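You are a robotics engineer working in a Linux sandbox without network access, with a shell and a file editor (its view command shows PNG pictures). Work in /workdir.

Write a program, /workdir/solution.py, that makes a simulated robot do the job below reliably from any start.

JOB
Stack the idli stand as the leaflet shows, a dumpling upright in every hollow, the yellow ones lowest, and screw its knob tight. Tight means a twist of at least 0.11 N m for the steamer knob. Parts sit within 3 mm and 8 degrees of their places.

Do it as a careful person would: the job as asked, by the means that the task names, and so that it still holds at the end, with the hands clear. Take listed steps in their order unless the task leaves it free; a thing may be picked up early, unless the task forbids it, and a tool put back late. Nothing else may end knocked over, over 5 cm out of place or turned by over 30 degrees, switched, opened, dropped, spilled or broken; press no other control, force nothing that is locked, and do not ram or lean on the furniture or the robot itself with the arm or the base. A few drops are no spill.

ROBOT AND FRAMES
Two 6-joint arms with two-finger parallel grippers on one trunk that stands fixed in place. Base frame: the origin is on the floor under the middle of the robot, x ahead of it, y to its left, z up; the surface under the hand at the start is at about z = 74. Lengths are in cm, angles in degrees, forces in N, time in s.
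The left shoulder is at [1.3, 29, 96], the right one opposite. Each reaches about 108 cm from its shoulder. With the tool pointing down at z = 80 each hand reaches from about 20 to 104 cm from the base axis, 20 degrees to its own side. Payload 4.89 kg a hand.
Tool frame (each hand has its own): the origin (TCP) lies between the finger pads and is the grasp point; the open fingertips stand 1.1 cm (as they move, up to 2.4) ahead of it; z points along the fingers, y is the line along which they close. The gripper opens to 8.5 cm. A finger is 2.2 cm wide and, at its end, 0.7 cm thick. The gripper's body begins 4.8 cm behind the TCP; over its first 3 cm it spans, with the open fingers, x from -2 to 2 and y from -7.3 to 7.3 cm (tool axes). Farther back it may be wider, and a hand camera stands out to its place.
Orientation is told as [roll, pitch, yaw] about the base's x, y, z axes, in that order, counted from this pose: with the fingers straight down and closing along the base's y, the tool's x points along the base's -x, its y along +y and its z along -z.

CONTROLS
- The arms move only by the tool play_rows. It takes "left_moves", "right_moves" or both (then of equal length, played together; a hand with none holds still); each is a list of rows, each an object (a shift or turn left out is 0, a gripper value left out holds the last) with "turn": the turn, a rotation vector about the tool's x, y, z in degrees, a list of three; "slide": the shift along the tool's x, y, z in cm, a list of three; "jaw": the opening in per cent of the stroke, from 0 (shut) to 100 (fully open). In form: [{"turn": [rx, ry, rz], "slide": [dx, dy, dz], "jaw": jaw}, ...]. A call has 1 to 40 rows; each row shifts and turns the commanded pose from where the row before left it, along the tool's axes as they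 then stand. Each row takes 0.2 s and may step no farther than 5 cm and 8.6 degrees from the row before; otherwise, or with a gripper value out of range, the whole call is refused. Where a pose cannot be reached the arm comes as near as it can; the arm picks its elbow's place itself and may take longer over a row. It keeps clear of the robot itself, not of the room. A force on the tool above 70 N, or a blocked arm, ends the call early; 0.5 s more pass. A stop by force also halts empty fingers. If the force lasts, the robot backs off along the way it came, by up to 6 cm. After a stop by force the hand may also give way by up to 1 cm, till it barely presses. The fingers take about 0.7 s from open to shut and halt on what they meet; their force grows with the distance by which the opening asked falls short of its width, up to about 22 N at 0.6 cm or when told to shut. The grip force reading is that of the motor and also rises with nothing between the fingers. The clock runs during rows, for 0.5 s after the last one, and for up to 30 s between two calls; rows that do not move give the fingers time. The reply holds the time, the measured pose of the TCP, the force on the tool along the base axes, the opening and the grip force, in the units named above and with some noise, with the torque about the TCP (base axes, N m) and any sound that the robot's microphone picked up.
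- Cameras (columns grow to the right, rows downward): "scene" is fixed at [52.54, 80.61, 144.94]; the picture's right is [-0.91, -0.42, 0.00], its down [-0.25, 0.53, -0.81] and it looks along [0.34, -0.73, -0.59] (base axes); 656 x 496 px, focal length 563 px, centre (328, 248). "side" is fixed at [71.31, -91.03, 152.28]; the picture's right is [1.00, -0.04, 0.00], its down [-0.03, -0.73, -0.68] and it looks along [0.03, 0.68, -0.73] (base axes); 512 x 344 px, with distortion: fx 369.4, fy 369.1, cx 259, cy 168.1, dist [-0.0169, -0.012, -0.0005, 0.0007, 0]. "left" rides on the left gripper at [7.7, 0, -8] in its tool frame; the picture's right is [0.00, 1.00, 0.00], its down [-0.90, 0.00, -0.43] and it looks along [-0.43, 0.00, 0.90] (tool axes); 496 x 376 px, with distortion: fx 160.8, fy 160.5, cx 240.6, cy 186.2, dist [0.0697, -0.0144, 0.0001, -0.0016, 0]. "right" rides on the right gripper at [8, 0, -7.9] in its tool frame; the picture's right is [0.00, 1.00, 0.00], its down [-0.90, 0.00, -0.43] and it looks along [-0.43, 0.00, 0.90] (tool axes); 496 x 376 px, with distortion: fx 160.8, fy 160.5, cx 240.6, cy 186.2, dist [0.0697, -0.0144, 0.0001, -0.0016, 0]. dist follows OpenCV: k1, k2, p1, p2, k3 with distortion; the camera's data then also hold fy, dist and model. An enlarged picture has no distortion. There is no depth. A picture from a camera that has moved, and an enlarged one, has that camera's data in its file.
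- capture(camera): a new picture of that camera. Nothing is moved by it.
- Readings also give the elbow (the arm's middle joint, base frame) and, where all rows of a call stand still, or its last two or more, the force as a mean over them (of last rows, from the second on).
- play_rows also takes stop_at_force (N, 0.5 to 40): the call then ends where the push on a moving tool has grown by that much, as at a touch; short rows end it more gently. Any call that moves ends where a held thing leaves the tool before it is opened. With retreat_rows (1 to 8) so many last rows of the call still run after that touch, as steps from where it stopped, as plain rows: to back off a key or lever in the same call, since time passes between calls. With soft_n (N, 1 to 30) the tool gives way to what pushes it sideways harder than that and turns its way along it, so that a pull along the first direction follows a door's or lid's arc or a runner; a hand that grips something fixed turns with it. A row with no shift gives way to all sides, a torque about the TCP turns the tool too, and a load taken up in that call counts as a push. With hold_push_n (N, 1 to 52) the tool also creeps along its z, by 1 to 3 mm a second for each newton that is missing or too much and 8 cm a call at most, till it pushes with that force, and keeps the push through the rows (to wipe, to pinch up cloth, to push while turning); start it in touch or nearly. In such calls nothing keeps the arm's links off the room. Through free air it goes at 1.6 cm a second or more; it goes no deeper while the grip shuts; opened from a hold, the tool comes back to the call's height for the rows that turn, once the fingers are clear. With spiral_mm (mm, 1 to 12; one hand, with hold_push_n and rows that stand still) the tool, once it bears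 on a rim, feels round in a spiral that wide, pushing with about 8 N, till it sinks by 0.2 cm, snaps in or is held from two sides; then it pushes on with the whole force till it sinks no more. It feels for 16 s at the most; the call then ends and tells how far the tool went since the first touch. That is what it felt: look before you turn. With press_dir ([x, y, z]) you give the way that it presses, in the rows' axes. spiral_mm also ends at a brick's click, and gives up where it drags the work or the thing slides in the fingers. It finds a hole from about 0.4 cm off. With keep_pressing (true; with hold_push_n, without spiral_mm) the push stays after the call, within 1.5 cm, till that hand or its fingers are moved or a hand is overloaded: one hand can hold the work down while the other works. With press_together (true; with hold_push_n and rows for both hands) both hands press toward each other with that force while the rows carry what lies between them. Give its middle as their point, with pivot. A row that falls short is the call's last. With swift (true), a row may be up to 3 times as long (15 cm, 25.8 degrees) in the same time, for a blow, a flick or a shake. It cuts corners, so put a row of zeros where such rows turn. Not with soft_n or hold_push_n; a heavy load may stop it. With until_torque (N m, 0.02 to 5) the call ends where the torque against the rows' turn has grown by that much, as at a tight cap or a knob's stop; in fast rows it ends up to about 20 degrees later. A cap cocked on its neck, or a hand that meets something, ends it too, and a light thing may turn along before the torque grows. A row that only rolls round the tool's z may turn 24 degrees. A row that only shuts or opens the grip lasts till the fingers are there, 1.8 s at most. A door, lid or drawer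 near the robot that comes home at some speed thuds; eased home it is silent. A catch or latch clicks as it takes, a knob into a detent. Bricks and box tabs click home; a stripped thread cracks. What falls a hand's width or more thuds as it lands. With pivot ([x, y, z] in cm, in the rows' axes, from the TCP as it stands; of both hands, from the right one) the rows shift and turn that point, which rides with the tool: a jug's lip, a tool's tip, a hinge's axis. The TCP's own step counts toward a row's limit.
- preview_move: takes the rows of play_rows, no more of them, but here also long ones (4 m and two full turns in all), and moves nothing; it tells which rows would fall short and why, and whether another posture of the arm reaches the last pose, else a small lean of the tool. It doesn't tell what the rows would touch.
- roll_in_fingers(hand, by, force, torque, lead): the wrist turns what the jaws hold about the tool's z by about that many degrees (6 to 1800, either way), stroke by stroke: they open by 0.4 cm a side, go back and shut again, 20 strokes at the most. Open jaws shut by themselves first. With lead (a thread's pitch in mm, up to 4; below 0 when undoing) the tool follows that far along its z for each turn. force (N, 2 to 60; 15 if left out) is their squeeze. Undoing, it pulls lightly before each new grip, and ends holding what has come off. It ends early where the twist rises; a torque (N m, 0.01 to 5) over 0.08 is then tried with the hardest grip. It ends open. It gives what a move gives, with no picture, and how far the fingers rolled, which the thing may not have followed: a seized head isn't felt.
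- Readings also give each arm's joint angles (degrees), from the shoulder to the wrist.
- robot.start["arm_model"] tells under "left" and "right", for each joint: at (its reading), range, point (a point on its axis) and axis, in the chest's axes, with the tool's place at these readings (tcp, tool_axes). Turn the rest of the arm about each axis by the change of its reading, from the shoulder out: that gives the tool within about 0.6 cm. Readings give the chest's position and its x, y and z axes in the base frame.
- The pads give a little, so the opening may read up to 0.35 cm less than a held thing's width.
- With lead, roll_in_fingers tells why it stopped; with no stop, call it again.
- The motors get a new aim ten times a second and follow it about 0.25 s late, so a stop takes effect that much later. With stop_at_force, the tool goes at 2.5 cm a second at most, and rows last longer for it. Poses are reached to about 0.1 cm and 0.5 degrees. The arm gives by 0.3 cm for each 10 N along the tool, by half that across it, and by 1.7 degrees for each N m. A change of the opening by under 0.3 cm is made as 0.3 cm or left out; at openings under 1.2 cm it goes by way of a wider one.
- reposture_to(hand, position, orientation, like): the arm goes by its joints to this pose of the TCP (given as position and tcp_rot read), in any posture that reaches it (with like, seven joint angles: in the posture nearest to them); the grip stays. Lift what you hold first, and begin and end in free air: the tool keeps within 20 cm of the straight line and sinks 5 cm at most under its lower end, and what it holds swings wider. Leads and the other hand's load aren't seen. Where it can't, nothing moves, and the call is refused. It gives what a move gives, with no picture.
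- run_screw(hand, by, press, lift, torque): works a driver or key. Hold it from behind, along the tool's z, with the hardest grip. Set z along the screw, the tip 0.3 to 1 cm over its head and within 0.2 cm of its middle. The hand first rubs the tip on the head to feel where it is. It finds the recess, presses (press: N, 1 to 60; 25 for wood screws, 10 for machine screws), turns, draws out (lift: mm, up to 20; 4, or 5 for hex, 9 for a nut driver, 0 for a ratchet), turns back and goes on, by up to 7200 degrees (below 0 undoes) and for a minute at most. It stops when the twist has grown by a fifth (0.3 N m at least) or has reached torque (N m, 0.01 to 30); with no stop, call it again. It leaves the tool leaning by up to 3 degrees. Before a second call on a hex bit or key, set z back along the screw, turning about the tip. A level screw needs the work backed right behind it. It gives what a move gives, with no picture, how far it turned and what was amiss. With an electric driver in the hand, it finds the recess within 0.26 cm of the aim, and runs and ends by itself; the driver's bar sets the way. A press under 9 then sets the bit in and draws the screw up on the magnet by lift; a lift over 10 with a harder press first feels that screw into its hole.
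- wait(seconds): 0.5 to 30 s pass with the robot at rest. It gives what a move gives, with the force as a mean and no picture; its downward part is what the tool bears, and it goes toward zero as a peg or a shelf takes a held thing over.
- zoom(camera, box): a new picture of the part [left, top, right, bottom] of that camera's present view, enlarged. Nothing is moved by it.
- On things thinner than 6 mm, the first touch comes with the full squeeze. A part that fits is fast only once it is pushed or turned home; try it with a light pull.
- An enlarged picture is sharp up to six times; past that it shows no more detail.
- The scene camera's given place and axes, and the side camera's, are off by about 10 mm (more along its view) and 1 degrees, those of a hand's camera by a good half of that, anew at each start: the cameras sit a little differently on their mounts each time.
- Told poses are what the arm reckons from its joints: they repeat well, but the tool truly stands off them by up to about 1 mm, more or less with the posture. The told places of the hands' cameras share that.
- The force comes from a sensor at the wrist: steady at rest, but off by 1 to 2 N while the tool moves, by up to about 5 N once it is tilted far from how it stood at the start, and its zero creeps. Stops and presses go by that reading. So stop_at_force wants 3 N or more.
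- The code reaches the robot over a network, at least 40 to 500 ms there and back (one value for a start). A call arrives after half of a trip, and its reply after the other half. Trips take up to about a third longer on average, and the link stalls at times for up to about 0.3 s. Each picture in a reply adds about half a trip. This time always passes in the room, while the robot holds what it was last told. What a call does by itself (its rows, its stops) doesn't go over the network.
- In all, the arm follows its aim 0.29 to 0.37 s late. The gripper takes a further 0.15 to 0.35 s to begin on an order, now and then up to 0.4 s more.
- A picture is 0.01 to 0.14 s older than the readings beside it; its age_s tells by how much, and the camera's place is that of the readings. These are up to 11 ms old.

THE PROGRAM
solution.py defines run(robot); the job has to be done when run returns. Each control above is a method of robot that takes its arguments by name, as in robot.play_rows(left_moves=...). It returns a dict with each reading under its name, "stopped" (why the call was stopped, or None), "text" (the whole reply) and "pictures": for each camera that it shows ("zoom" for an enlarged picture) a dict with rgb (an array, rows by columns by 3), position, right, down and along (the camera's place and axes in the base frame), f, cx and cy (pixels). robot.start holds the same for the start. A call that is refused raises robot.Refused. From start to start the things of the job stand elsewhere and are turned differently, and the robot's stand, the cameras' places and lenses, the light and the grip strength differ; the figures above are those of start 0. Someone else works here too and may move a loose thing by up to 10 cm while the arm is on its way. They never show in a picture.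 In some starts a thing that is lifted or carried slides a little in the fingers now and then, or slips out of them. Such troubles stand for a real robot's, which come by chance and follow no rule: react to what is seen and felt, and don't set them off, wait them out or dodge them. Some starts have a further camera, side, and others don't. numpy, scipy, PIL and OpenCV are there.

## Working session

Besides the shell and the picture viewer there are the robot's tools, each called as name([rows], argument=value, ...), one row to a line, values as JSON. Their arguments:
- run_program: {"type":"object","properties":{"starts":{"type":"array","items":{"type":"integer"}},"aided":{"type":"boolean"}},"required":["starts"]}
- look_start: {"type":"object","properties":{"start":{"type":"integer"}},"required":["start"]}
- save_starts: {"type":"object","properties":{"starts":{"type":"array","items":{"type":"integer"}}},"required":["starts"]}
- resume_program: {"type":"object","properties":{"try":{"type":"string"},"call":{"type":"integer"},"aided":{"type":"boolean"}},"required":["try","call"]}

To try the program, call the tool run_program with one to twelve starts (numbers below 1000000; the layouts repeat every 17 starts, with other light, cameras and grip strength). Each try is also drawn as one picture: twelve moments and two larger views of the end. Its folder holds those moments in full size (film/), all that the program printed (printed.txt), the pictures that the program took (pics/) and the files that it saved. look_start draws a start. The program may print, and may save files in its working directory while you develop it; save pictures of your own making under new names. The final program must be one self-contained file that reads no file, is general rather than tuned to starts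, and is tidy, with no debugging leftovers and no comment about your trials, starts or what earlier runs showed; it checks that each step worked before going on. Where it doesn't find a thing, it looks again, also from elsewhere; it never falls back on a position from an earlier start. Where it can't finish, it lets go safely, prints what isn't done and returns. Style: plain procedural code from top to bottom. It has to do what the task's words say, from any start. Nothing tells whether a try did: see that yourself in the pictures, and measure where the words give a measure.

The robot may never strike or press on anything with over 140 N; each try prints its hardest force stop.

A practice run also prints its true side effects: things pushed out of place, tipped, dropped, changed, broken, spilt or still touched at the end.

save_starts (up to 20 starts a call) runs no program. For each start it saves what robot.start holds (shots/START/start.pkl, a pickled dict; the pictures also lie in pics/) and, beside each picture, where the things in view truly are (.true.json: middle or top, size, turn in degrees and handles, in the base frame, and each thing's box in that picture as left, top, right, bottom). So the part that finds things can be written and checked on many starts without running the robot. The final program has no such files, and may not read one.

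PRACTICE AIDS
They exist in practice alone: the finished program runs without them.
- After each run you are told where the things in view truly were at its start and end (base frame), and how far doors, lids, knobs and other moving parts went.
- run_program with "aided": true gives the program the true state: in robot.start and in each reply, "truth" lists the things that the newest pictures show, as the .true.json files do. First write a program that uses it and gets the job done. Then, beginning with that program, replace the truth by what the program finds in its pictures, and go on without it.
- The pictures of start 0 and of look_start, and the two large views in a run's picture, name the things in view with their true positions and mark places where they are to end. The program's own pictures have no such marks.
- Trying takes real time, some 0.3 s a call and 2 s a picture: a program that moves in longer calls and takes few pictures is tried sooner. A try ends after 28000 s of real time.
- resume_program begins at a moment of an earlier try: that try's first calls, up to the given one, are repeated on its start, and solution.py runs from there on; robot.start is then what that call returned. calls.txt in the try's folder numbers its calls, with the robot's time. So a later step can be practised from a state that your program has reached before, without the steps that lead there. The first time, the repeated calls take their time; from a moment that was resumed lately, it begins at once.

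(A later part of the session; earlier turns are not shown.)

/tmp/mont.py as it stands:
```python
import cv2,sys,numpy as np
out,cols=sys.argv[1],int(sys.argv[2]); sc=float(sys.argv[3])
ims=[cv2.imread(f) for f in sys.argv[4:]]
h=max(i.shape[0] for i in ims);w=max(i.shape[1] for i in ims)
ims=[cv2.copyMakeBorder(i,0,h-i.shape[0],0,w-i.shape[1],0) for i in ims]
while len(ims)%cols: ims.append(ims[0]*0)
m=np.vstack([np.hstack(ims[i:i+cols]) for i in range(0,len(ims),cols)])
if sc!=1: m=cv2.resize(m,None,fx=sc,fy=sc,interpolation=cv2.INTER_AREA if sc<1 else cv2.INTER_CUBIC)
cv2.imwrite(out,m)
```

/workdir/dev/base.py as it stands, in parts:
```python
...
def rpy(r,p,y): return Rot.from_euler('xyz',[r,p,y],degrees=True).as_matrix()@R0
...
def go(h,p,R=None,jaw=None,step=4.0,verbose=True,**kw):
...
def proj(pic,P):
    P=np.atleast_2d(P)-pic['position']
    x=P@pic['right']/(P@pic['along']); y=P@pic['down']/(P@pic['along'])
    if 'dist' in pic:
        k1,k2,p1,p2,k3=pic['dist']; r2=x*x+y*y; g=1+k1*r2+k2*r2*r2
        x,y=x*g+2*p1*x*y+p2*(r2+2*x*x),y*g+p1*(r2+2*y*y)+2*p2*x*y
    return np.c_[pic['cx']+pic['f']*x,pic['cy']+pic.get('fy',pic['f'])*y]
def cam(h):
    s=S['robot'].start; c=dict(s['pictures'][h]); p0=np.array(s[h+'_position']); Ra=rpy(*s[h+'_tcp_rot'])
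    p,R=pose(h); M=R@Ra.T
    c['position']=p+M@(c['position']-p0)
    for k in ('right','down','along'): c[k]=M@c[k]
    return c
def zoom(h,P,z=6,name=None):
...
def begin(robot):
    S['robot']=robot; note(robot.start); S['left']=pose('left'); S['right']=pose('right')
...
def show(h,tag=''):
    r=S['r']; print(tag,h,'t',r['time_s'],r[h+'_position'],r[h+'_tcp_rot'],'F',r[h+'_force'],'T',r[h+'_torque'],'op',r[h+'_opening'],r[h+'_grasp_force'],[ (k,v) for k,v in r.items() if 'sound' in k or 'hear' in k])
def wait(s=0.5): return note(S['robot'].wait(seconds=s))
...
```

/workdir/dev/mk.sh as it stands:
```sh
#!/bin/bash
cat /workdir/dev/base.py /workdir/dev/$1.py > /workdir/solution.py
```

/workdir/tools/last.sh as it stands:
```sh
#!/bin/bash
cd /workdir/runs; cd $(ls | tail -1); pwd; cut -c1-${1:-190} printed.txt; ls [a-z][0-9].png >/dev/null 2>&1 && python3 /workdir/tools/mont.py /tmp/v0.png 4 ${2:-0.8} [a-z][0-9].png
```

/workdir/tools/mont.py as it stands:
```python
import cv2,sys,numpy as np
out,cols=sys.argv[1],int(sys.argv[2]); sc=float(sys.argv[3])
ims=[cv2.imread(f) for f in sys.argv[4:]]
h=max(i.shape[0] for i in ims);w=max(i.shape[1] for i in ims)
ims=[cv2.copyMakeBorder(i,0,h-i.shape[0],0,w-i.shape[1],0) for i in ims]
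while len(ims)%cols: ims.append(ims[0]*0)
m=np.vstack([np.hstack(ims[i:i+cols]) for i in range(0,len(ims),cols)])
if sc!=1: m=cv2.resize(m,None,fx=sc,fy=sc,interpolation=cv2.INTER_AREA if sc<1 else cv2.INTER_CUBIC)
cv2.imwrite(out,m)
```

run_program(starts=[14], aided=true)

```text
start 14: the program ran to its end; ended at 142 s after 58 calls; force stops 0; side effects: none; picture: runs/006_start14/film.png
truly, at the start (base frame, cm): steamer foot middle [82.0, -3.0, 81.9], turned -90.0 degrees; short spacer middle [77.0, -13.1, 75.0], turned 34.0 degrees; steamer plate middle [70.5, 15.6, 75.2], turned -81.0 degrees; round dumpling middle [73.7, -51.7, 75.5], turned 129.0 degrees; round dumpling middle [67.6, 0.9, 75.5], turned -121.0 degrees; round dumpling middle [97.1, -12.0, 75.5], turned 84.0 degrees; round dumpling middle [65.2, -18.1, 76.5], turned -35.0 degrees; long spacer middle [70.4, -5.9, 76.2], turned 140.0 degrees; steamer plate middle [76.0, 40.4, 75.2], turned -68.0 degrees; pointed dumpling middle [72.8, -32.9, 76.8], turned 5.0 degrees; pointed dumpling middle [96.2, -1.0, 75.8], turned 145.0 degrees; pointed dumpling middle [60.2, -26.9, 75.8], turned 97.0 degrees; pointed dumpling middle [89.7, -26.9, 75.8], turned -47.0 degrees; long spacer middle [84.8, 8.3, 76.2], turned 72.0 degrees; steamer plate middle [92.2, 25.7, 75.2], turned -49.0 degrees; pointed dumpling middle [89.2, -14.0, 75.8], turned 26.0 degrees
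truly, at the end (base frame, cm): steamer foot middle [82.0, -3.0, 81.9], turned -90.0 degrees; short spacer middle [77.0, -13.1, 75.0], turned 34.0 degrees; steamer plate middle [70.9, 15.3, 75.2], turned -79.0 degrees; round dumpling middle [73.7, -51.7, 75.5], turned 129.0 degrees; round dumpling middle [67.6, 0.9, 75.5], turned -121.0 degrees; round dumpling middle [97.1, -12.0, 75.5], turned 84.0 degrees; round dumpling middle [65.2, -18.1, 76.5], turned -35.0 degrees; long spacer middle [70.4, -5.9, 76.2], turned 140.0 degrees; steamer plate middle [76.0, 40.4, 75.2], turned -68.0 degrees; pointed dumpling middle [72.8, -32.9, 76.8], turned 5.0 degrees; pointed dumpling middle [96.2, -1.0, 75.8], turned 145.0 degrees; pointed dumpling middle [60.2, -26.9, 75.8], turned 97.0 degrees; pointed dumpling middle [89.7, -26.9, 75.8], turned -47.0 degrees; long spacer middle [84.8, 8.3, 76.2], turned 72.0 degrees; steamer plate middle [92.2, 25.7, 75.2], turned -49.0 degrees; pointed dumpling middle [89.2, -14.0, 75.8], turned 26.0 degrees
rot [ 0.   -0.04 -0.09] F [0.6, 0.8, -2.0] T [0.0, 0.05, 0.01] op 0.53 19.9 t 48.0 real 3.3 []
jaw 1.90 left t 49.8 [70.52, 25.49, 77.62] [-25.1, -0.1, 0.1] F [0.1, 0.8, -0.8] T [-0.21, 0.01, 0.04] op 1.89 0.1 []
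   PLATE [70.9, 15.8, 75.2] -79.0 0 [74.0, 76.4]
go left [70.9  25.9  77.33] err [0.03 0.03 0.01] rot [ 0.   -0.06 -0.08] F [0.0, 0.5, -0.7] T [-0.19, -0.02, 0.06] op 1.89 0.0 t 55.6 real 1.0 []
jaw 0.00 left t 57.4 [70.93, 25.91, 77.29] [-34.6, 0.0, 0.1] F [0.3, 0.9, -0.6] T [-0.05, 0.01, 0.01] op 0.53 20.4 []
go left [70.9  25.9  85.33] err [-0.03 -0.02  0.07] rot [ 0.   -0.06 -0.08] F [0.4, 0.5, -3.4] T [-0.05, 0.04, 0.0] op 0.53 20.4 t 61.4 real 3.5 []
   PLATE [70.8, 16.0, 84.8] -78.0 11 [81.6, 88.1]
 left t 83.2 [70.87, 25.88, 85.38] [-35.0, 0.0, 0.1] F [0.5, 0.5, -3.4] T [-0.06, 0.05, -0.01] op 0.53 19.9 []
   PLATE [70.8, 16.0, 84.8] -78.0 11 [81.6, 88.0]
go left [70.9  25.9  85.33] err [ 0.05 -0.08  0.04] rot [ 0.   -0.06 -0.08] F [0.5, 0.8, -2.6] T [-0.04, 0.05, -0.01] op 0.53 20.1 t 89.5 real 2.7 []
   PLATE [70.9, 15.9, 84.7] -78.0 11 [81.6, 87.9]
go left [70.9  25.9  77.33] err [ 0.05 -0.04  0.05] rot [ 0.   -0.06 -0.08] F [0.5, 0.5, -2.8] T [-0.05, 0.03, 0.0] op 0.53 20.3 t 94.2 real 4.4 []
jaw 1.90 left t 95.9 [70.94, 25.87, 77.39] [-35.0, 0.0, 0.1] F [1.1, -0.1, -0.7] T [-0.12, 0.11, -0.06] op 1.89 0.1 []
   PLATE [70.9, 15.7, 75.2] -78.0 0 [74.0, 76.4]
go left [70.9  25.94 77.02] err [ 0.09 -0.03  0.05] rot [-0.2  -0.14 -0.14] F [0.9, 1.4, -0.9] T [-0.32, 0.08, -0.06] op 1.89 0.0 t 101.5 real 1.1 []
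jaw 0.00 left t 103.2 [70.99, 25.9, 77.02] [-44.5, 0.0, 0.2] F [1.3, 0.6, -1.0] T [-0.06, 0.12, -0.09] op 0.37 18.7 []
go left [70.9  25.94 85.02] err [ 0.   -0.02 -0.06] rot [-0.1  -0.21 -0.07] F [0.2, 1.5, -3.8] T [-0.27, 0.02, -0.01] op 0.4 18.7 t 107.2 real 4.0 []
   PLATE [70.8, 16.5, 87.4] -77.0 30 [80.9, 93.8]
 left t 128.9 [70.9, 25.92, 84.95] [-44.9, -0.1, 0.2] F [0.2, 1.5, -3.8] T [-0.26, 0.01, 0.0] op 0.4 18.2 []
   PLATE [70.8, 16.5, 87.3] -77.0 30 [80.9, 93.6]
go left [70.9  25.94 85.02] err [ 0.03 -0.02 -0.06] rot [-0.   -0.07  0.07] F [0.5, 0.8, -3.3] T [-0.14, 0.02, -0.01] op 0.56 20.0 t 133.5 real 1.6 []
   PLATE [70.8, 15.8, 85.2] -78.0 16 [81.1, 89.2]
go left [70.9  25.94 77.02] err [ 0.07 -0.01  0.05] rot [-0.   -0.07  0.07] F [1.1, 1.7, -3.2] T [-0.21, 0.08, -0.08] op 0.56 20.4 t 138.2 real 3.7 []
jaw 1.90 left t 140.7 [70.98, 25.94, 77.08] [-44.8, -0.1, 0.0] F [0.1, 0.3, 1.2] T [-0.15, -0.01, 0.02] op 1.89 0.1 []
```

```bash
/workdir/tools/last.sh | head -24; cd /workdir/runs; cd $(ls | tail -1); python3 /workdir/tools/mont.py /tmp/v0.png 3 0.9 [a-z][0-9].png
```

```text
/workdir/runs/006_start14
go right [ 70.5 -22.   86. ] err [ 0.    0.03 -0.06] rot [-0.25 -0.1  -0.17] F [0.5, -3.5, 0.9] T [0.16, 0.09, 0.05] op 8.53 0.0 t 3.4 real 2.0 []
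   PLATE [70.5, 15.6, 75.2] -81.0 0 [74.0, 76.4]
go left [70.5  25.46 77.59] err [ 0.    0.01 -0.02] rot [-0.1  -0.04 -0.09] F [0.0, 0.0, -0.7] T [-0.11, 0.0, 0.01] op 1.89 0.0 t 9.4 real 1.2 []
jaw 0.00 left t 11.2 [70.5, 25.46, 77.55] [-24.6, 0.0, 0.1] F [0.1, 0.7, -0.3] T [0.03, 0.02, 0.01] op 0.47 20.3 []
go left [70.5  25.46 85.59] err [ 0.02  0.03 -0.08] rot [ 0.   -0.04 -0.09] F [0.1, 0.5, -3.0] T [0.0, 0.02, -0.02] op 0.47 19.9 t 15.2 real 3.8 []
   PLATE [70.8, 15.8, 83.5] -79.0 3 [81.8, 85.2]
 left t 37.0 [70.51, 25.49, 85.5] [-25.0, 0.0, 0.1] F [0.1, 0.5, -3.0] T [-0.01, 0.02, -0.01] op 0.47 20.0 []
   PLATE [70.8, 15.8, 83.4] -79.0 3 [81.7, 85.1]
go left [70.5  25.46 85.59] err [ 0.03 -0.01 -0.02] rot [ 0.   -0.04 -0.09] F [0.6, 0.8, -2.3] T [0.0, 0.07, -0.03] op 0.53 20.0 t 43.3 real 2.0 []
   PLATE [70.9, 15.8, 83.3] -79.0 2 [81.8, 84.8]
go left [70.5  25.46 77.59] err [0.02 0.03 0.06] rot [ 0.   -0.04 -0.09] F [0.6, 0.8, -2.0] T [0.0, 0.05, 0.01] op 0.53 19.9 t 48.0 real 3.3 []
jaw 1.90 left t 49.8 [70.52, 25.49, 77.62] [-25.1, -0.1, 0.1] F [0.1, 0.8, -0.8] T [-0.21, 0.01, 0.04] op 1.89 0.1 []
   PLATE [70.9, 15.8, 75.2] -79.0 0 [74.0, 76.4]
go left [70.9  25.9  77.33] err [0.03 0.03 0.01] rot [ 0.   -0.06 -0.08] F [0.0, 0.5, -0.7] T [-0.19, -0.02, 0.06] op 1.89 0.0 t 55.6 real 1.0 []
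jaw 0.00 left t 57.4 [70.93, 25.91, 77.29] [-34.6, 0.0, 0.1] F [0.3, 0.9, -0.6] T [-0.05, 0.01, 0.01] op 0.53 20.4 []
go left [70.9  25.9  85.33] err [-0.03 -0.02  0.07] rot [ 0.   -0.06 -0.08] F [0.4, 0.5, -3.4] T [-0.05, 0.04, 0.0] op 0.53 20.4 t 61.4 real 3.5 []
   PLATE [70.8, 16.0, 84.8] -78.0 11 [81.6, 88.1]
 left t 83.2 [70.87, 25.88, 85.38] [-35.0, 0.0, 0.1] F [0.5, 0.5, -3.4] T [-0.06, 0.05, -0.01] op 0.53 19.9 []
   PLATE [70.8, 16.0, 84.8] -78.0 11 [81.6, 88.0]
go left [70.9  25.9  85.33] err [ 0.05 -0.08  0.04] rot [ 0.   -0.06 -0.08] F [0.5, 0.8, -2.6] T [-0.04, 0.05, -0.01] op 0.53 20.1 t 89.5 real 2.7 []
   PLATE [70.9, 15.9, 84.7] -78.0 11 [81.6, 87.9]
go left [70.9  25.9  77.33] err [ 0.05 -0.04  0.05] rot [ 0.   -0.06 -0.08] F [0.5, 0.5, -2.8] T [-0.05, 0.03, 0.0] op 0.53 20.3 t 94.2 real 4.4 []
jaw 1.90 left t 95.9 [70.94, 25.87, 77.39] [-35.0, 0.0, 0.1] F [1.1, -0.1, -0.7] T [-0.12, 0.11, -0.06] op 1.89 0.1 []
```

View /tmp/v0.png

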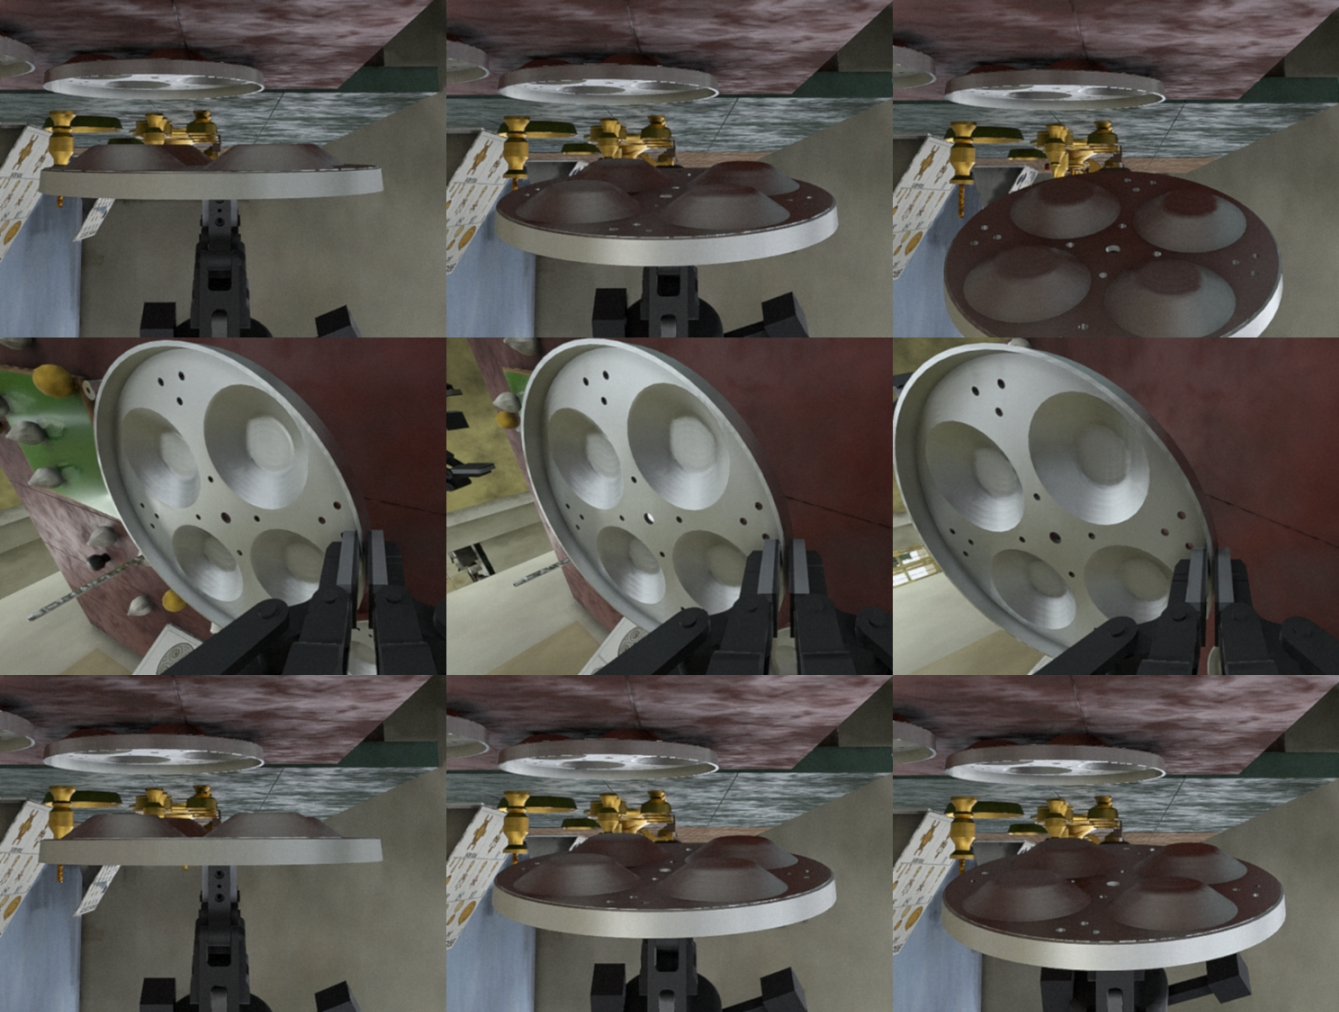

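```bash
cd /workdir; cat > dev/e5.py <<'E'
def view(h,P,yaw,tilt,dist,ahead=1.7):
    R=rpy(0,tilt,yaw); P=np.array(P,float)
    los=R@np.array([-8,0,7.9+ahead]); los/=np.linalg.norm(los)
    c=P-los*dist
    go(h,c-R@np.array([8,0,-7.9]),R,verbose=False); wait(0.5)
def run(robot):
    begin(robot)
    T=robot.start['truth']
    for t in T:
        if t['tilt']>20: D=t
    print(D)
    go('left',[55,40,108],rpy(0,0,0),verbose=False)
    c=D['centre']
    go('right',[c[0],c[1]-10,105],rpy(0,40,-90),verbose=False)
    view('right',c,-90,40,22); zoom('right',c,6,'a0')
    for k,yaw in enumerate([-130,-45,45,110]):
        view('right',c,yaw,-5,22,6); zoom('right',c,6,'a%d'%(k+1))
    go('right',[c[0],c[1],100],rpy(0,0,0),verbose=False)
    if abs(c[0]-72.7)<0.2:
        go('right',[42,-16,77.5],rpy(0,0,0),verbose=False) if 0 else None
        go('right',[40,-20,100],rpy(0,0,0),verbose=False)
        go('right',[50,-20,84],rpy(0,-50,0),verbose=False); wait(0.5)
        print(cam('right')['position'])
        zoom('right',[69.5,-16,75.8],6,'b0'); zoom('right',[64,-22,76],6,'b1'); zoom('right',c,6,'b2');zoom('right',[90,-25,75.5],6,'b3'); zoom('right',[88,-35,75.5],6,'b4'); zoom('right',[72,7,75.5],3,'b5'); zoom('right',[97,-12,80],6,'b6')
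        go('right',[45,-30,100],rpy(0,0,0),verbose=False)
        P=np.array([72,7,75.5])
        go('left',[65,20,105],rpy(0,0,0),verbose=False)
        k=0
        for yaw,tilt,d in [(0,25,32),(70,25,26),(140,25,32),(90,50,28),(0,0,28),(-70,10,28),(-110,25,28)]:
            view('left',P,yaw,tilt,d,8.5); zoom('left',P,d/13,'c%d'%k); show('left'); k+=1
E
dev/mk.sh e5
```

```text
(no output)
```

run_program(starts=[6,7,10,4], aided=true)

```text
start 6: the program ran to its end; ended at 76 s after 51 calls; force stops 0; side effects: none; picture: runs/007_start6/film.png
truly, at the start (base frame, cm): steamer foot middle [96.7, -11.8, 81.9], turned 169.0 degrees; short spacer middle [84.4, -3.5, 75.0], turned 81.0 degrees; steamer plate middle [72.0, 7.0, 75.2], turned -90.0 degrees; round dumpling middle [72.7, -22.2, 75.5], turned -135.0 degrees; round dumpling middle [73.3, -67.1, 75.5], turned -49.0 degrees; round dumpling middle [94.9, -33.5, 75.5], turned -180.0 degrees; round dumpling middle [89.6, -25.1, 75.5], turned 123.0 degrees; long spacer middle [63.9, -6.4, 76.2], turned 174.0 degrees; steamer plate middle [76.7, 29.4, 75.2], turned -75.0 degrees; pointed dumpling middle [68.6, -43.7, 76.8], turned 60.0 degrees; pointed dumpling middle [70.2, -15.8, 75.8], turned -77.0 degrees; pointed dumpling middle [96.0, -56.8, 75.8], turned 98.0 degrees; pointed dumpling middle [82.5, -59.8, 75.8], turned -38.0 degrees; long spacer middle [64.5, -22.3, 76.2], turned 97.0 degrees; steamer plate middle [92.0, 14.0, 75.2], turned -50.0 degrees; pointed dumpling middle [77.4, -16.2, 75.8], turned 82.0 degrees
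truly, at the end (base frame, cm): steamer foot middle [96.7, -11.8, 81.9], turned 169.0 degrees; short spacer middle [84.4, -3.5, 75.0], turned 81.0 degrees; steamer plate middle [72.0, 7.0, 75.2], turned -90.0 degrees; round dumpling middle [72.7, -22.2, 75.5], turned -135.0 degrees; round dumpling middle [73.3, -67.1, 75.5], turned -49.0 degrees; round dumpling middle [94.9, -33.5, 75.5], turned -180.0 degrees; round dumpling middle [89.6, -25.1, 75.5], turned 123.0 degrees; long spacer middle [63.9, -6.4, 76.2], turned 174.0 degrees; steamer plate middle [76.7, 29.4, 75.2], turned -75.0 degrees; pointed dumpling middle [68.6, -43.7, 76.8], turned 60.0 degrees; pointed dumpling middle [70.2, -15.8, 75.8], turned -77.0 degrees; pointed dumpling middle [96.0, -56.8, 75.8], turned 98.0 degrees; pointed dumpling middle [82.5, -59.8, 75.8], turned -38.0 degrees; long spacer middle [64.5, -22.3, 76.2], turned 97.0 degrees; steamer plate middle [92.0, 14.0, 75.2], turned -50.0 degrees; pointed dumpling middle [77.4, -16.2, 75.8], turned 82.0 degrees
{'name': 'round dumpling', 'centre': [72.7, -22.2, 75.5], 'size': [3.6, 3.6, 3.0], 'yaw': -135.0, 'tilt': 157, 'foot_top_z': [73.1, 77.8]}
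[ 39.01 -19.97  83.21]
 left t 49.2 [75.38, 7.01, 97.0] [-0.2, 24.8, -0.2] F [0.4, -0.5, -0.5] T [0.07, 0.09, -0.02] op 8.52 0.1 []
 left t 54.4 [73.17, 10.23, 90.93] [0.2, 25.0, 70.2] F [0.7, 0.4, 0.8] T [0.01, 0.09, 0.0] op 8.52 0.2 []
 left t 58.6 [69.51, 9.14, 96.89] [0.2, 25.1, 140.1] F [-0.3, 0.3, 0.0] T [-0.01, 0.0, 0.05] op 8.52 0.0 []
 left t 62.5 [72.06, 17.47, 89.82] [-0.2, 50.1, 89.9] F [0.0, -0.4, 1.2] T [0.16, 0.04, 0.06] op 8.52 0.0 []
 left t 67.6 [67.76, 6.99, 92.72] [-0.2, -0.2, 0.3] F [0.2, 0.4, -0.6] T [-0.03, 0.02, 0.01] op 8.52 0.1 []
 left t 71.9 [71.67, 8.1, 93.24] [0.1, 10.0, -70.1] F [-0.4, -0.5, -0.9] T [0.1, -0.06, 0.01] op 8.52 0.2 []
 left t 75.5 [70.9, 3.71, 92.91] [0.1, 25.0, -109.8] F [-0.6, 0.2, -1.1] T [0.05, -0.12, -0.02] op 8.52 0.1 []

start 7: the program ran to its end; ended at 29 s after 18 calls; force stops 0; side effects: none; picture: runs/007_start7/film.png
truly, at the start (base frame, cm): steamer foot middle [73.5, -3.5, 81.9], turned 4.0 degrees; short spacer middle [61.3, -10.4, 75.0], turned 21.0 degrees; steamer plate middle [71.4, 16.4, 75.2], turned -91.0 degrees; round dumpling middle [60.7, -26.4, 75.6], turned 84.0 degrees; round dumpling middle [97.6, -10.8, 75.5], turned -31.0 degrees; round dumpling middle [90.3, -40.1, 75.5], turned 0.0 degrees; round dumpling middle [78.9, -54.9, 75.5], turned -140.0 degrees; long spacer middle [86.8, -2.9, 76.2], turned -67.0 degrees; steamer plate middle [78.3, 40.4, 75.2], turned -38.0 degrees; pointed dumpling middle [87.9, -10.2, 75.8], turned 35.0 degrees; pointed dumpling middle [79.0, -26.5, 76.8], turned 36.0 degrees; pointed dumpling middle [85.7, -46.6, 75.8], turned -34.0 degrees; pointed dumpling middle [70.7, -35.0, 76.8], turned -174.0 degrees; long spacer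 middle [62.4, -2.6, 76.2], turned -129.0 degrees; steamer plate middle [92.0, 24.0, 75.2], turned -50.0 degrees; pointed dumpling middle [94.8, -34.2, 75.8], turned 150.0 degrees
truly, at the end (base frame, cm): steamer foot middle [73.5, -3.5, 81.9], turned 4.0 degrees; short spacer middle [61.3, -10.4, 75.0], turned 21.0 degrees; steamer plate middle [71.4, 16.4, 75.2], turned -91.0 degrees; round dumpling middle [60.7, -26.4, 75.6], turned 84.0 degrees; round dumpling middle [97.6, -10.8, 75.5], turned -31.0 degrees; round dumpling middle [90.3, -40.1, 75.5], turned 0.0 degrees; round dumpling middle [78.9, -54.9, 75.5], turned -140.0 degrees; long spacer middle [86.8, -2.9, 76.2], turned -67.0 degrees; steamer plate middle [78.3, 40.4, 75.2], turned -38.0 degrees; pointed dumpling middle [87.9, -10.2, 75.8], turned 35.0 degrees; pointed dumpling middle [79.0, -26.5, 76.8], turned 36.0 degrees; pointed dumpling middle [85.7, -46.6, 75.8], turned -34.0 degrees; pointed dumpling middle [70.7, -35.0, 76.8], turned -174.0 degrees; long spacer middle [62.4, -2.6, 76.2], turned -129.0 degrees; steamer plate middle [92.0, 24.0, 75.2], turned -50.0 degrees; pointed dumpling middle [94.8, -34.2, 75.8], turned 150.0 degrees
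{'name': 'round dumpling', 'centre': [60.7, -26.4, 75.6], 'size': [3.6, 3.6, 3.0], 'yaw': 84.0, 'tilt': 106, 'foot_top_z': [73.2, 78.0]}

start 10: the program ran to its end; ended at 28 s after 18 calls; force stops 0; side effects: none; picture: runs/007_start10/film.png
truly, at the start (base frame, cm): steamer foot middle [76.6, -7.0, 81.9], turned 100.0 degrees; short spacer middle [89.6, -6.3, 75.0], turned -145.0 degrees; steamer plate middle [72.0, 12.0, 75.2], turned -90.0 degrees; round dumpling middle [73.5, -48.8, 76.5], turned -137.0 degrees; round dumpling middle [91.9, -43.2, 75.5], turned 175.0 degrees; round dumpling middle [87.6, -35.8, 75.5], turned -86.0 degrees; round dumpling middle [62.2, -40.0, 76.5], turned 25.0 degrees; long spacer middle [64.8, -6.4, 76.2], turned 167.0 degrees; steamer plate middle [77.5, 37.2, 75.2], turned -46.0 degrees; pointed dumpling middle [87.0, -28.4, 75.8], turned -98.0 degrees; pointed dumpling middle [79.9, -55.5, 75.8], turned 90.0 degrees; pointed dumpling middle [101.0, -43.0, 75.8], turned 50.0 degrees; pointed dumpling middle [78.1, -18.2, 75.3], turned 9.0 degrees; long spacer middle [86.8, -45.5, 76.2], turned 140.0 degrees; steamer plate middle [92.5, 20.5, 75.2], turned -52.0 degrees; pointed dumpling middle [101.3, -13.3, 75.8], turned 165.0 degrees
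truly, at the end (base frame, cm): steamer foot middle [72.4, -10.2, 81.9], turned 100.0 degrees; short spacer middle [89.6, -6.3, 75.0], turned -145.0 degrees; steamer plate middle [72.0, 12.0, 75.2], turned -90.0 degrees; round dumpling middle [73.5, -48.8, 76.5], turned -137.0 degrees; round dumpling middle [91.9, -43.2, 75.5], turned 175.0 degrees; round dumpling middle [87.6, -35.8, 75.5], turned -86.0 degrees; round dumpling middle [62.2, -40.0, 76.5], turned 25.0 degrees; long spacer middle [64.8, -6.4, 76.2], turned 167.0 degrees; steamer plate middle [77.5, 37.2, 75.2], turned -46.0 degrees; pointed dumpling middle [87.0, -28.4, 75.8], turned -98.0 degrees; pointed dumpling middle [79.9, -55.5, 75.8], turned 90.0 degrees; pointed dumpling middle [101.0, -43.0, 75.8], turned 50.0 degrees; pointed dumpling middle [78.1, -18.2, 75.3], turned 9.0 degrees; long spacer middle [86.8, -45.5, 76.2], turned 140.0 degrees; steamer plate middle [92.5, 20.5, 75.2], turned -52.0 degrees; pointed dumpling middle [101.3, -13.3, 75.8], turned 165.0 degrees
{'name': 'pointed dumpling', 'centre': [78.1, -18.2, 75.3], 'size': [3.6, 3.6, 3.6], 'yaw': 9.0, 'tilt': 130, 'foot_top_z': [72.6, 78.0]}

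start 4: the program ran to its end; ended at 27 s after 18 calls; force stops 0; side effects: none; picture: runs/007_start4/film.png
truly, at the start (base frame, cm): steamer foot middle [75.6, -2.1, 81.9], turned 177.0 degrees; short spacer middle [79.5, -12.0, 75.0], turned 169.0 degrees; steamer plate middle [72.0, 17.0, 75.2], turned -90.0 degrees; round dumpling middle [74.3, -46.7, 76.5], turned 13.0 degrees; round dumpling middle [89.7, -4.0, 75.5], turned 48.0 degrees; round dumpling middle [88.3, -14.6, 75.5], turned -44.0 degrees; round dumpling middle [66.0, -53.8, 75.5], turned 42.0 degrees; long spacer middle [70.5, -13.4, 76.2], turned 134.0 degrees; steamer plate middle [81.2, 42.3, 75.2], turned -63.0 degrees; pointed dumpling middle [66.8, -29.9, 76.8], turned -91.0 degrees; pointed dumpling middle [100.2, -39.4, 75.8], turned -98.0 degrees; pointed dumpling middle [78.2, -20.9, 76.8], turned -45.0 degrees; pointed dumpling middle [98.6, -32.9, 75.8], turned 73.0 degrees; long spacer middle [61.9, -11.1, 76.2], turned -33.0 degrees; steamer plate middle [92.0, 24.0, 75.2], turned -50.0 degrees; pointed dumpling middle [68.8, -50.6, 75.6], turned -28.0 degrees
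truly, at the end (base frame, cm): steamer foot middle [75.6, -2.1, 81.9], turned 177.0 degrees; short spacer middle [79.5, -12.0, 75.0], turned 169.0 degrees; steamer plate middle [72.0, 17.0, 75.2], turned -90.0 degrees; round dumpling middle [74.3, -46.7, 76.5], turned 13.0 degrees; round dumpling middle [89.7, -4.0, 75.5], turned 48.0 degrees; round dumpling middle [88.3, -14.6, 75.5], turned -44.0 degrees; round dumpling middle [66.0, -53.8, 75.5], turned 42.0 degrees; long spacer middle [70.5, -13.4, 76.2], turned 134.0 degrees; steamer plate middle [81.2, 42.3, 75.2], turned -63.0 degrees; pointed dumpling middle [66.8, -29.9, 76.8], turned -91.0 degrees; pointed dumpling middle [100.2, -39.4, 75.8], turned -98.0 degrees; pointed dumpling middle [78.2, -20.9, 76.8], turned -45.0 degrees; pointed dumpling middle [98.6, -32.9, 75.8], turned 73.0 degrees; long spacer middle [61.9, -11.1, 76.2], turned -33.0 degrees; steamer plate middle [92.0, 24.0, 75.2], turned -50.0 degrees; pointed dumpling middle [68.8, -50.6, 75.6], turned -28.0 degrees
{'name': 'pointed dumpling', 'centre': [68.8, -50.6, 75.6], 'size': [3.6, 3.6, 3.6], 'yaw': -28.0, 'tilt': 101, 'foot_top_z': [72.9, 78.4]}
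```

```bash
cd /workdir/runs; ls; python3 /workdir/tools/mont.py /tmp/v0.png 5 0.7 0{07,08,09,10}*/a?.png;  python3 /workdir/tools/mont.py /tmp/v1.png 4 0.9 007*/b?.png 007*/c0.png
```

```text
002_start14
003_start14
004_start14
005_start14
006_start14
007_start10
007_start4
007_start6
007_start7
[ WARN:0@0.070] global loadsave.cpp:275 findDecoder imread_('008*/a?.png'): can't open/read file: check file path/integrity
[ WARN:0@0.070] global loadsave.cpp:275 findDecoder imread_('009*/a?.png'): can't open/read file: check file path/integrity
[ WARN:0@0.070] global loadsave.cpp:275 findDecoder imread_('010*/a?.png'): can't open/read file: check file path/integrity
Traceback (most recent call last):
  File "/workdir/tools/mont.py", line 4, in <module>
    h=max(i.shape[0] for i in ims);w=max(i.shape[1] for i in ims)
  File "/workdir/tools/mont.py", line 4, in <genexpr>
    h=max(i.shape[0] for i in ims);w=max(i.shape[1] for i in ims)
          ^^^^^^^
AttributeError: 'NoneType' object has no attribute 'shape'
```

View /tmp/v0.png

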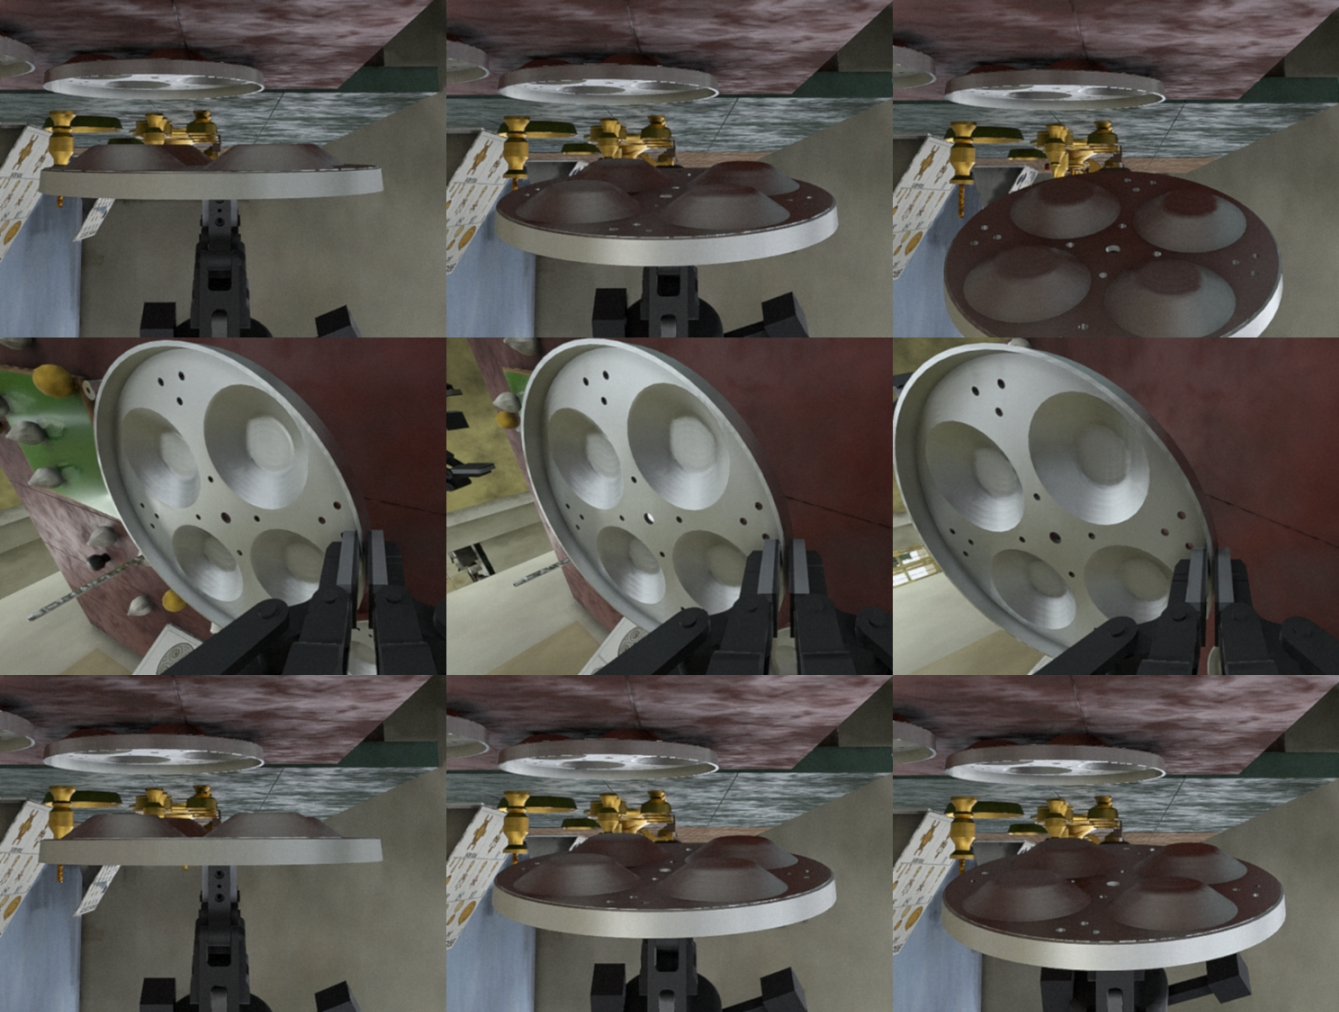

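View /tmp/v1.png

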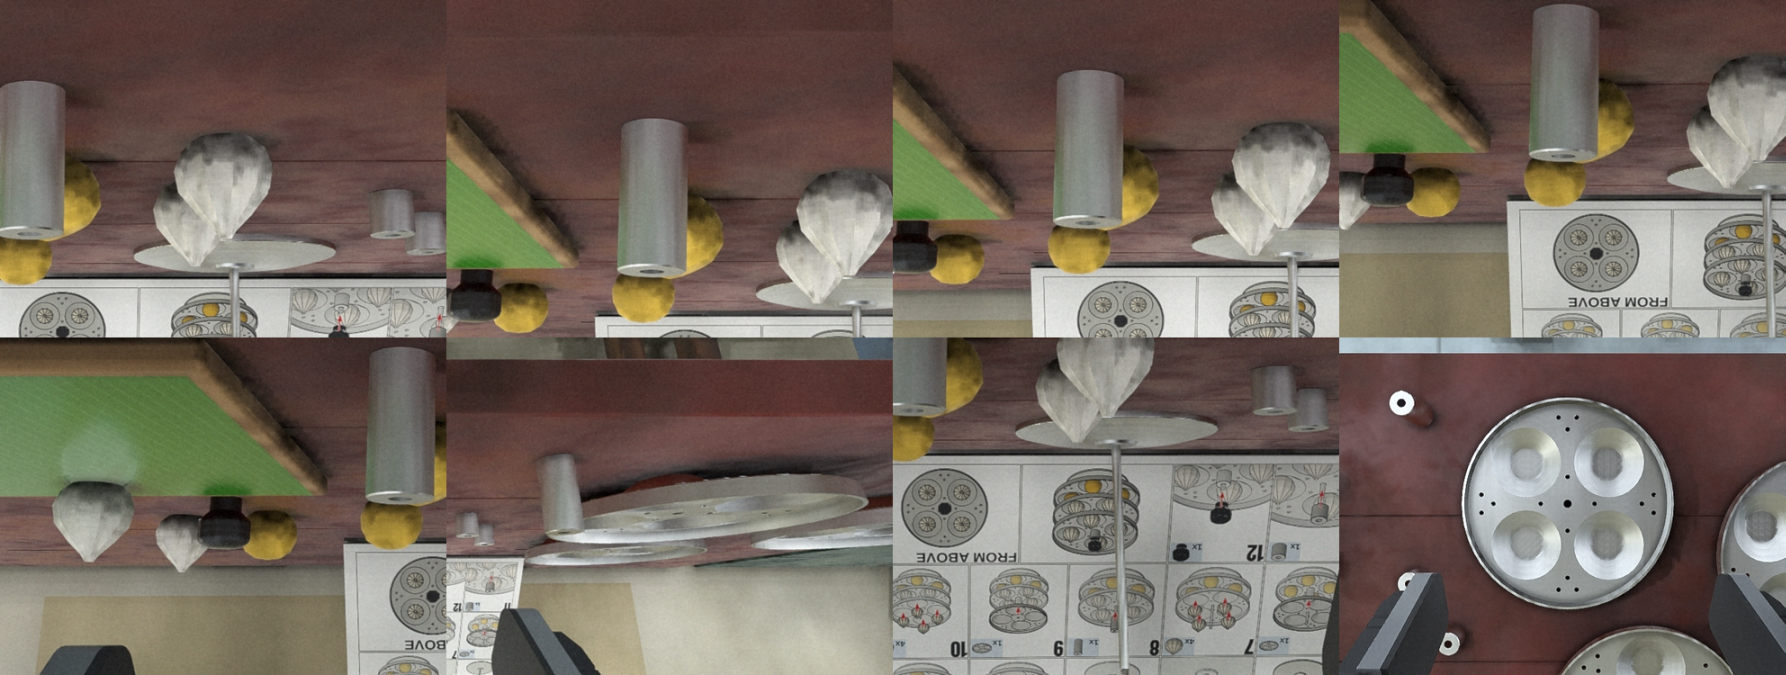

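```bash
cd /workdir/runs; python3 - <<'E'
import cv2,numpy as np
rows=[]
for d in ['007_start6','007_start7','007_start10','007_start4']:
    rows.append(np.hstack([cv2.imread(f'{d}/a{k}.png')[68:308,118:378] for k in range(5)]))
cv2.imwrite('/tmp/v0.png',np.vstack(rows))
E
```

```text
(no output)
```

View /tmp/v0.png

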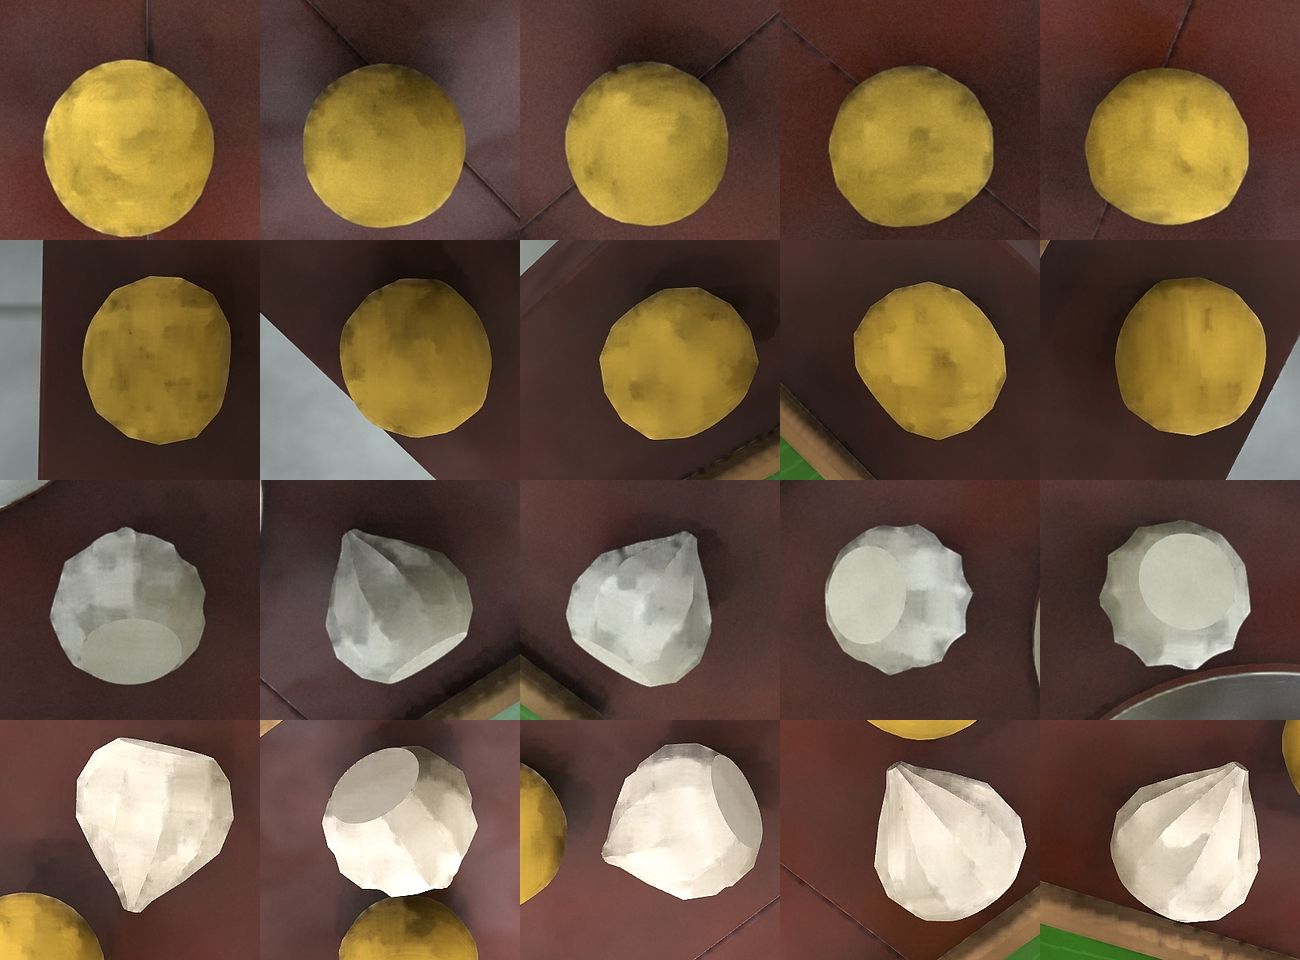

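```bash
cd /workdir; cat > dev/ba.py <<'E'
import sys; sys.path.insert(0,'/workdir/dev')
from base import *
from scipy.optimize import least_squares
def blobs(pic,mmpx):
    g=pic['rgb'][:,:,1].astype(np.float32)
    k=int(1.3/mmpx)|1
    bg=cv2.morphologyEx(cv2.GaussianBlur(g,(0,0),0.8),cv2.MORPH_CLOSE,cv2.getStructuringElement(cv2.MORPH_ELLIPSE,(k,k)))
    d=(bg-g)/(bg+5)
    n,lab,st,c=cv2.connectedComponentsWithStats(((d>0.3)&(bg>80)).astype(np.uint8))
    out=[]
    for i in range(1,n):
        if 0.03<st[i,4]*mmpx**2<0.8 and st[i,4]>0.55*st[i,2]*st[i,3]: out.append(c[i])
    return np.array(out)
def model(q):
    a,b,c,e=q; P=[[0,0]]
    for k in range(4):
        M=np.array([[np.cos(k*np.pi/2),-np.sin(k*np.pi/2)],[np.sin(k*np.pi/2),np.cos(k*np.pi/2)]])
        P+=[M@p for p in ([a,0],[b,0],[c,e],[c,-e])]
    return np.c_[np.array(P,float),np.zeros(17)]
def corr(pic,x):
    A=np.c_[pic['right'],pic['down'],pic['along']]; B=A@Rot.from_rotvec(x[3:6]).as_matrix()
    return dict(pic,position=pic['position']+A@x[:3],right=B[:,0],down=B[:,1],along=B[:,2])
pics=[pickle.load(open(f'/workdir/runs/007_start6/c{k}.pkl','rb'))[0] for k in range(7)]
q=[2.3,6.4,7.45,0.8]
obs=[]
for p in pics:
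    d=np.linalg.norm(p['position']-[72,7,75.5]); B=blobs(p,d/p['f']); U=proj(p,model(q)+[72,7,75.5])
    best=max((( (np.linalg.norm((U+b-U[0])[:,None]-B,axis=2).min(1)<6).sum(),tuple(b-U[0])) for b in B))
    D=np.linalg.norm((U+best[1])[:,None]-B,axis=2); ok=D.min(1)<7
    obs.append((ok,B[D.argmin(1)][ok])); print(len(B),ok.sum(),np.array(best[1])*d/p['f'],p['f'])
def res(x):
    M=model(x[10:14])@Rot.from_euler('z',x[9]).as_matrix().T+x[6:9]
    return np.concatenate([((proj(corr(p,x),M[ok])-o)*np.linalg.norm(p['position']-x[6:9])/p['f']).ravel() for p,(ok,o) in zip(pics,obs)])
s=least_squares(res,np.r_[np.zeros(6),72,7,75.5,0,q],loss='soft_l1',f_scale=0.03)
np.set_printoptions(precision=3)
print(s.x[:3],np.degrees(s.x[3:6]),s.x[6:9],np.degrees(s.x[9]),s.x[10:]); r=res(s.x); i=0
for ok,o in obs:
    e=r[i:i+o.size].reshape(-1,2); i+=o.size; print(e.mean(0),e.std(0))
x=s.x; p=corr(pics[1],x)
g=np.arange(-10,10,0.02); X,Y=np.meshgrid(g,g); U=proj(p,np.c_[X.ravel(),Y.ravel(),0*X.ravel()]@Rot.from_euler('z',x[9]).as_matrix().T+x[6:9]).reshape(len(g),len(g),2).astype(np.float32)
im=cv2.remap(p['rgb'][:,:,::-1].copy(),U[...,0],U[...,1],cv2.INTER_CUBIC)
cv2.circle(im,(500+int(50*3.6),500+int(50*3.6)),int(50*3.1),(0,0,255),1)
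cv2.imwrite('/tmp/v0.png',im[300:,300:])
E
python3 dev/ba.py
```

```text
35 17 [ 0.44 -0.4 ] 399.4
27 17 [ 0.55 -0.34] 327.0
38 17 [ 0.54 -0.27] 399.4
33 17 [ 0.54 -0.3 ] 352.4
40 17 [ 0.46 -0.34] 350.5
34 17 [ 0.41 -0.29] 350.5
32 17 [ 0.44 -0.21] 350.5
[-0.574  0.128  0.156] [-0.311  0.173 -0.283] [71.93   6.963 75.487] 0.17000713871560072 [2.388 6.575 7.628 0.802]
[-0.01   0.023] [0.007 0.01 ]
[-0.003  0.021] [0.008 0.01 ]
[ 0.004 -0.007] [0.009 0.012]
[ 0.02  -0.009] [0.007 0.008]
[-0.002 -0.012] [0.01 0.01]
[-0.     0.002] [0.009 0.011]
[-0.007 -0.014] [0.007 0.011]
```

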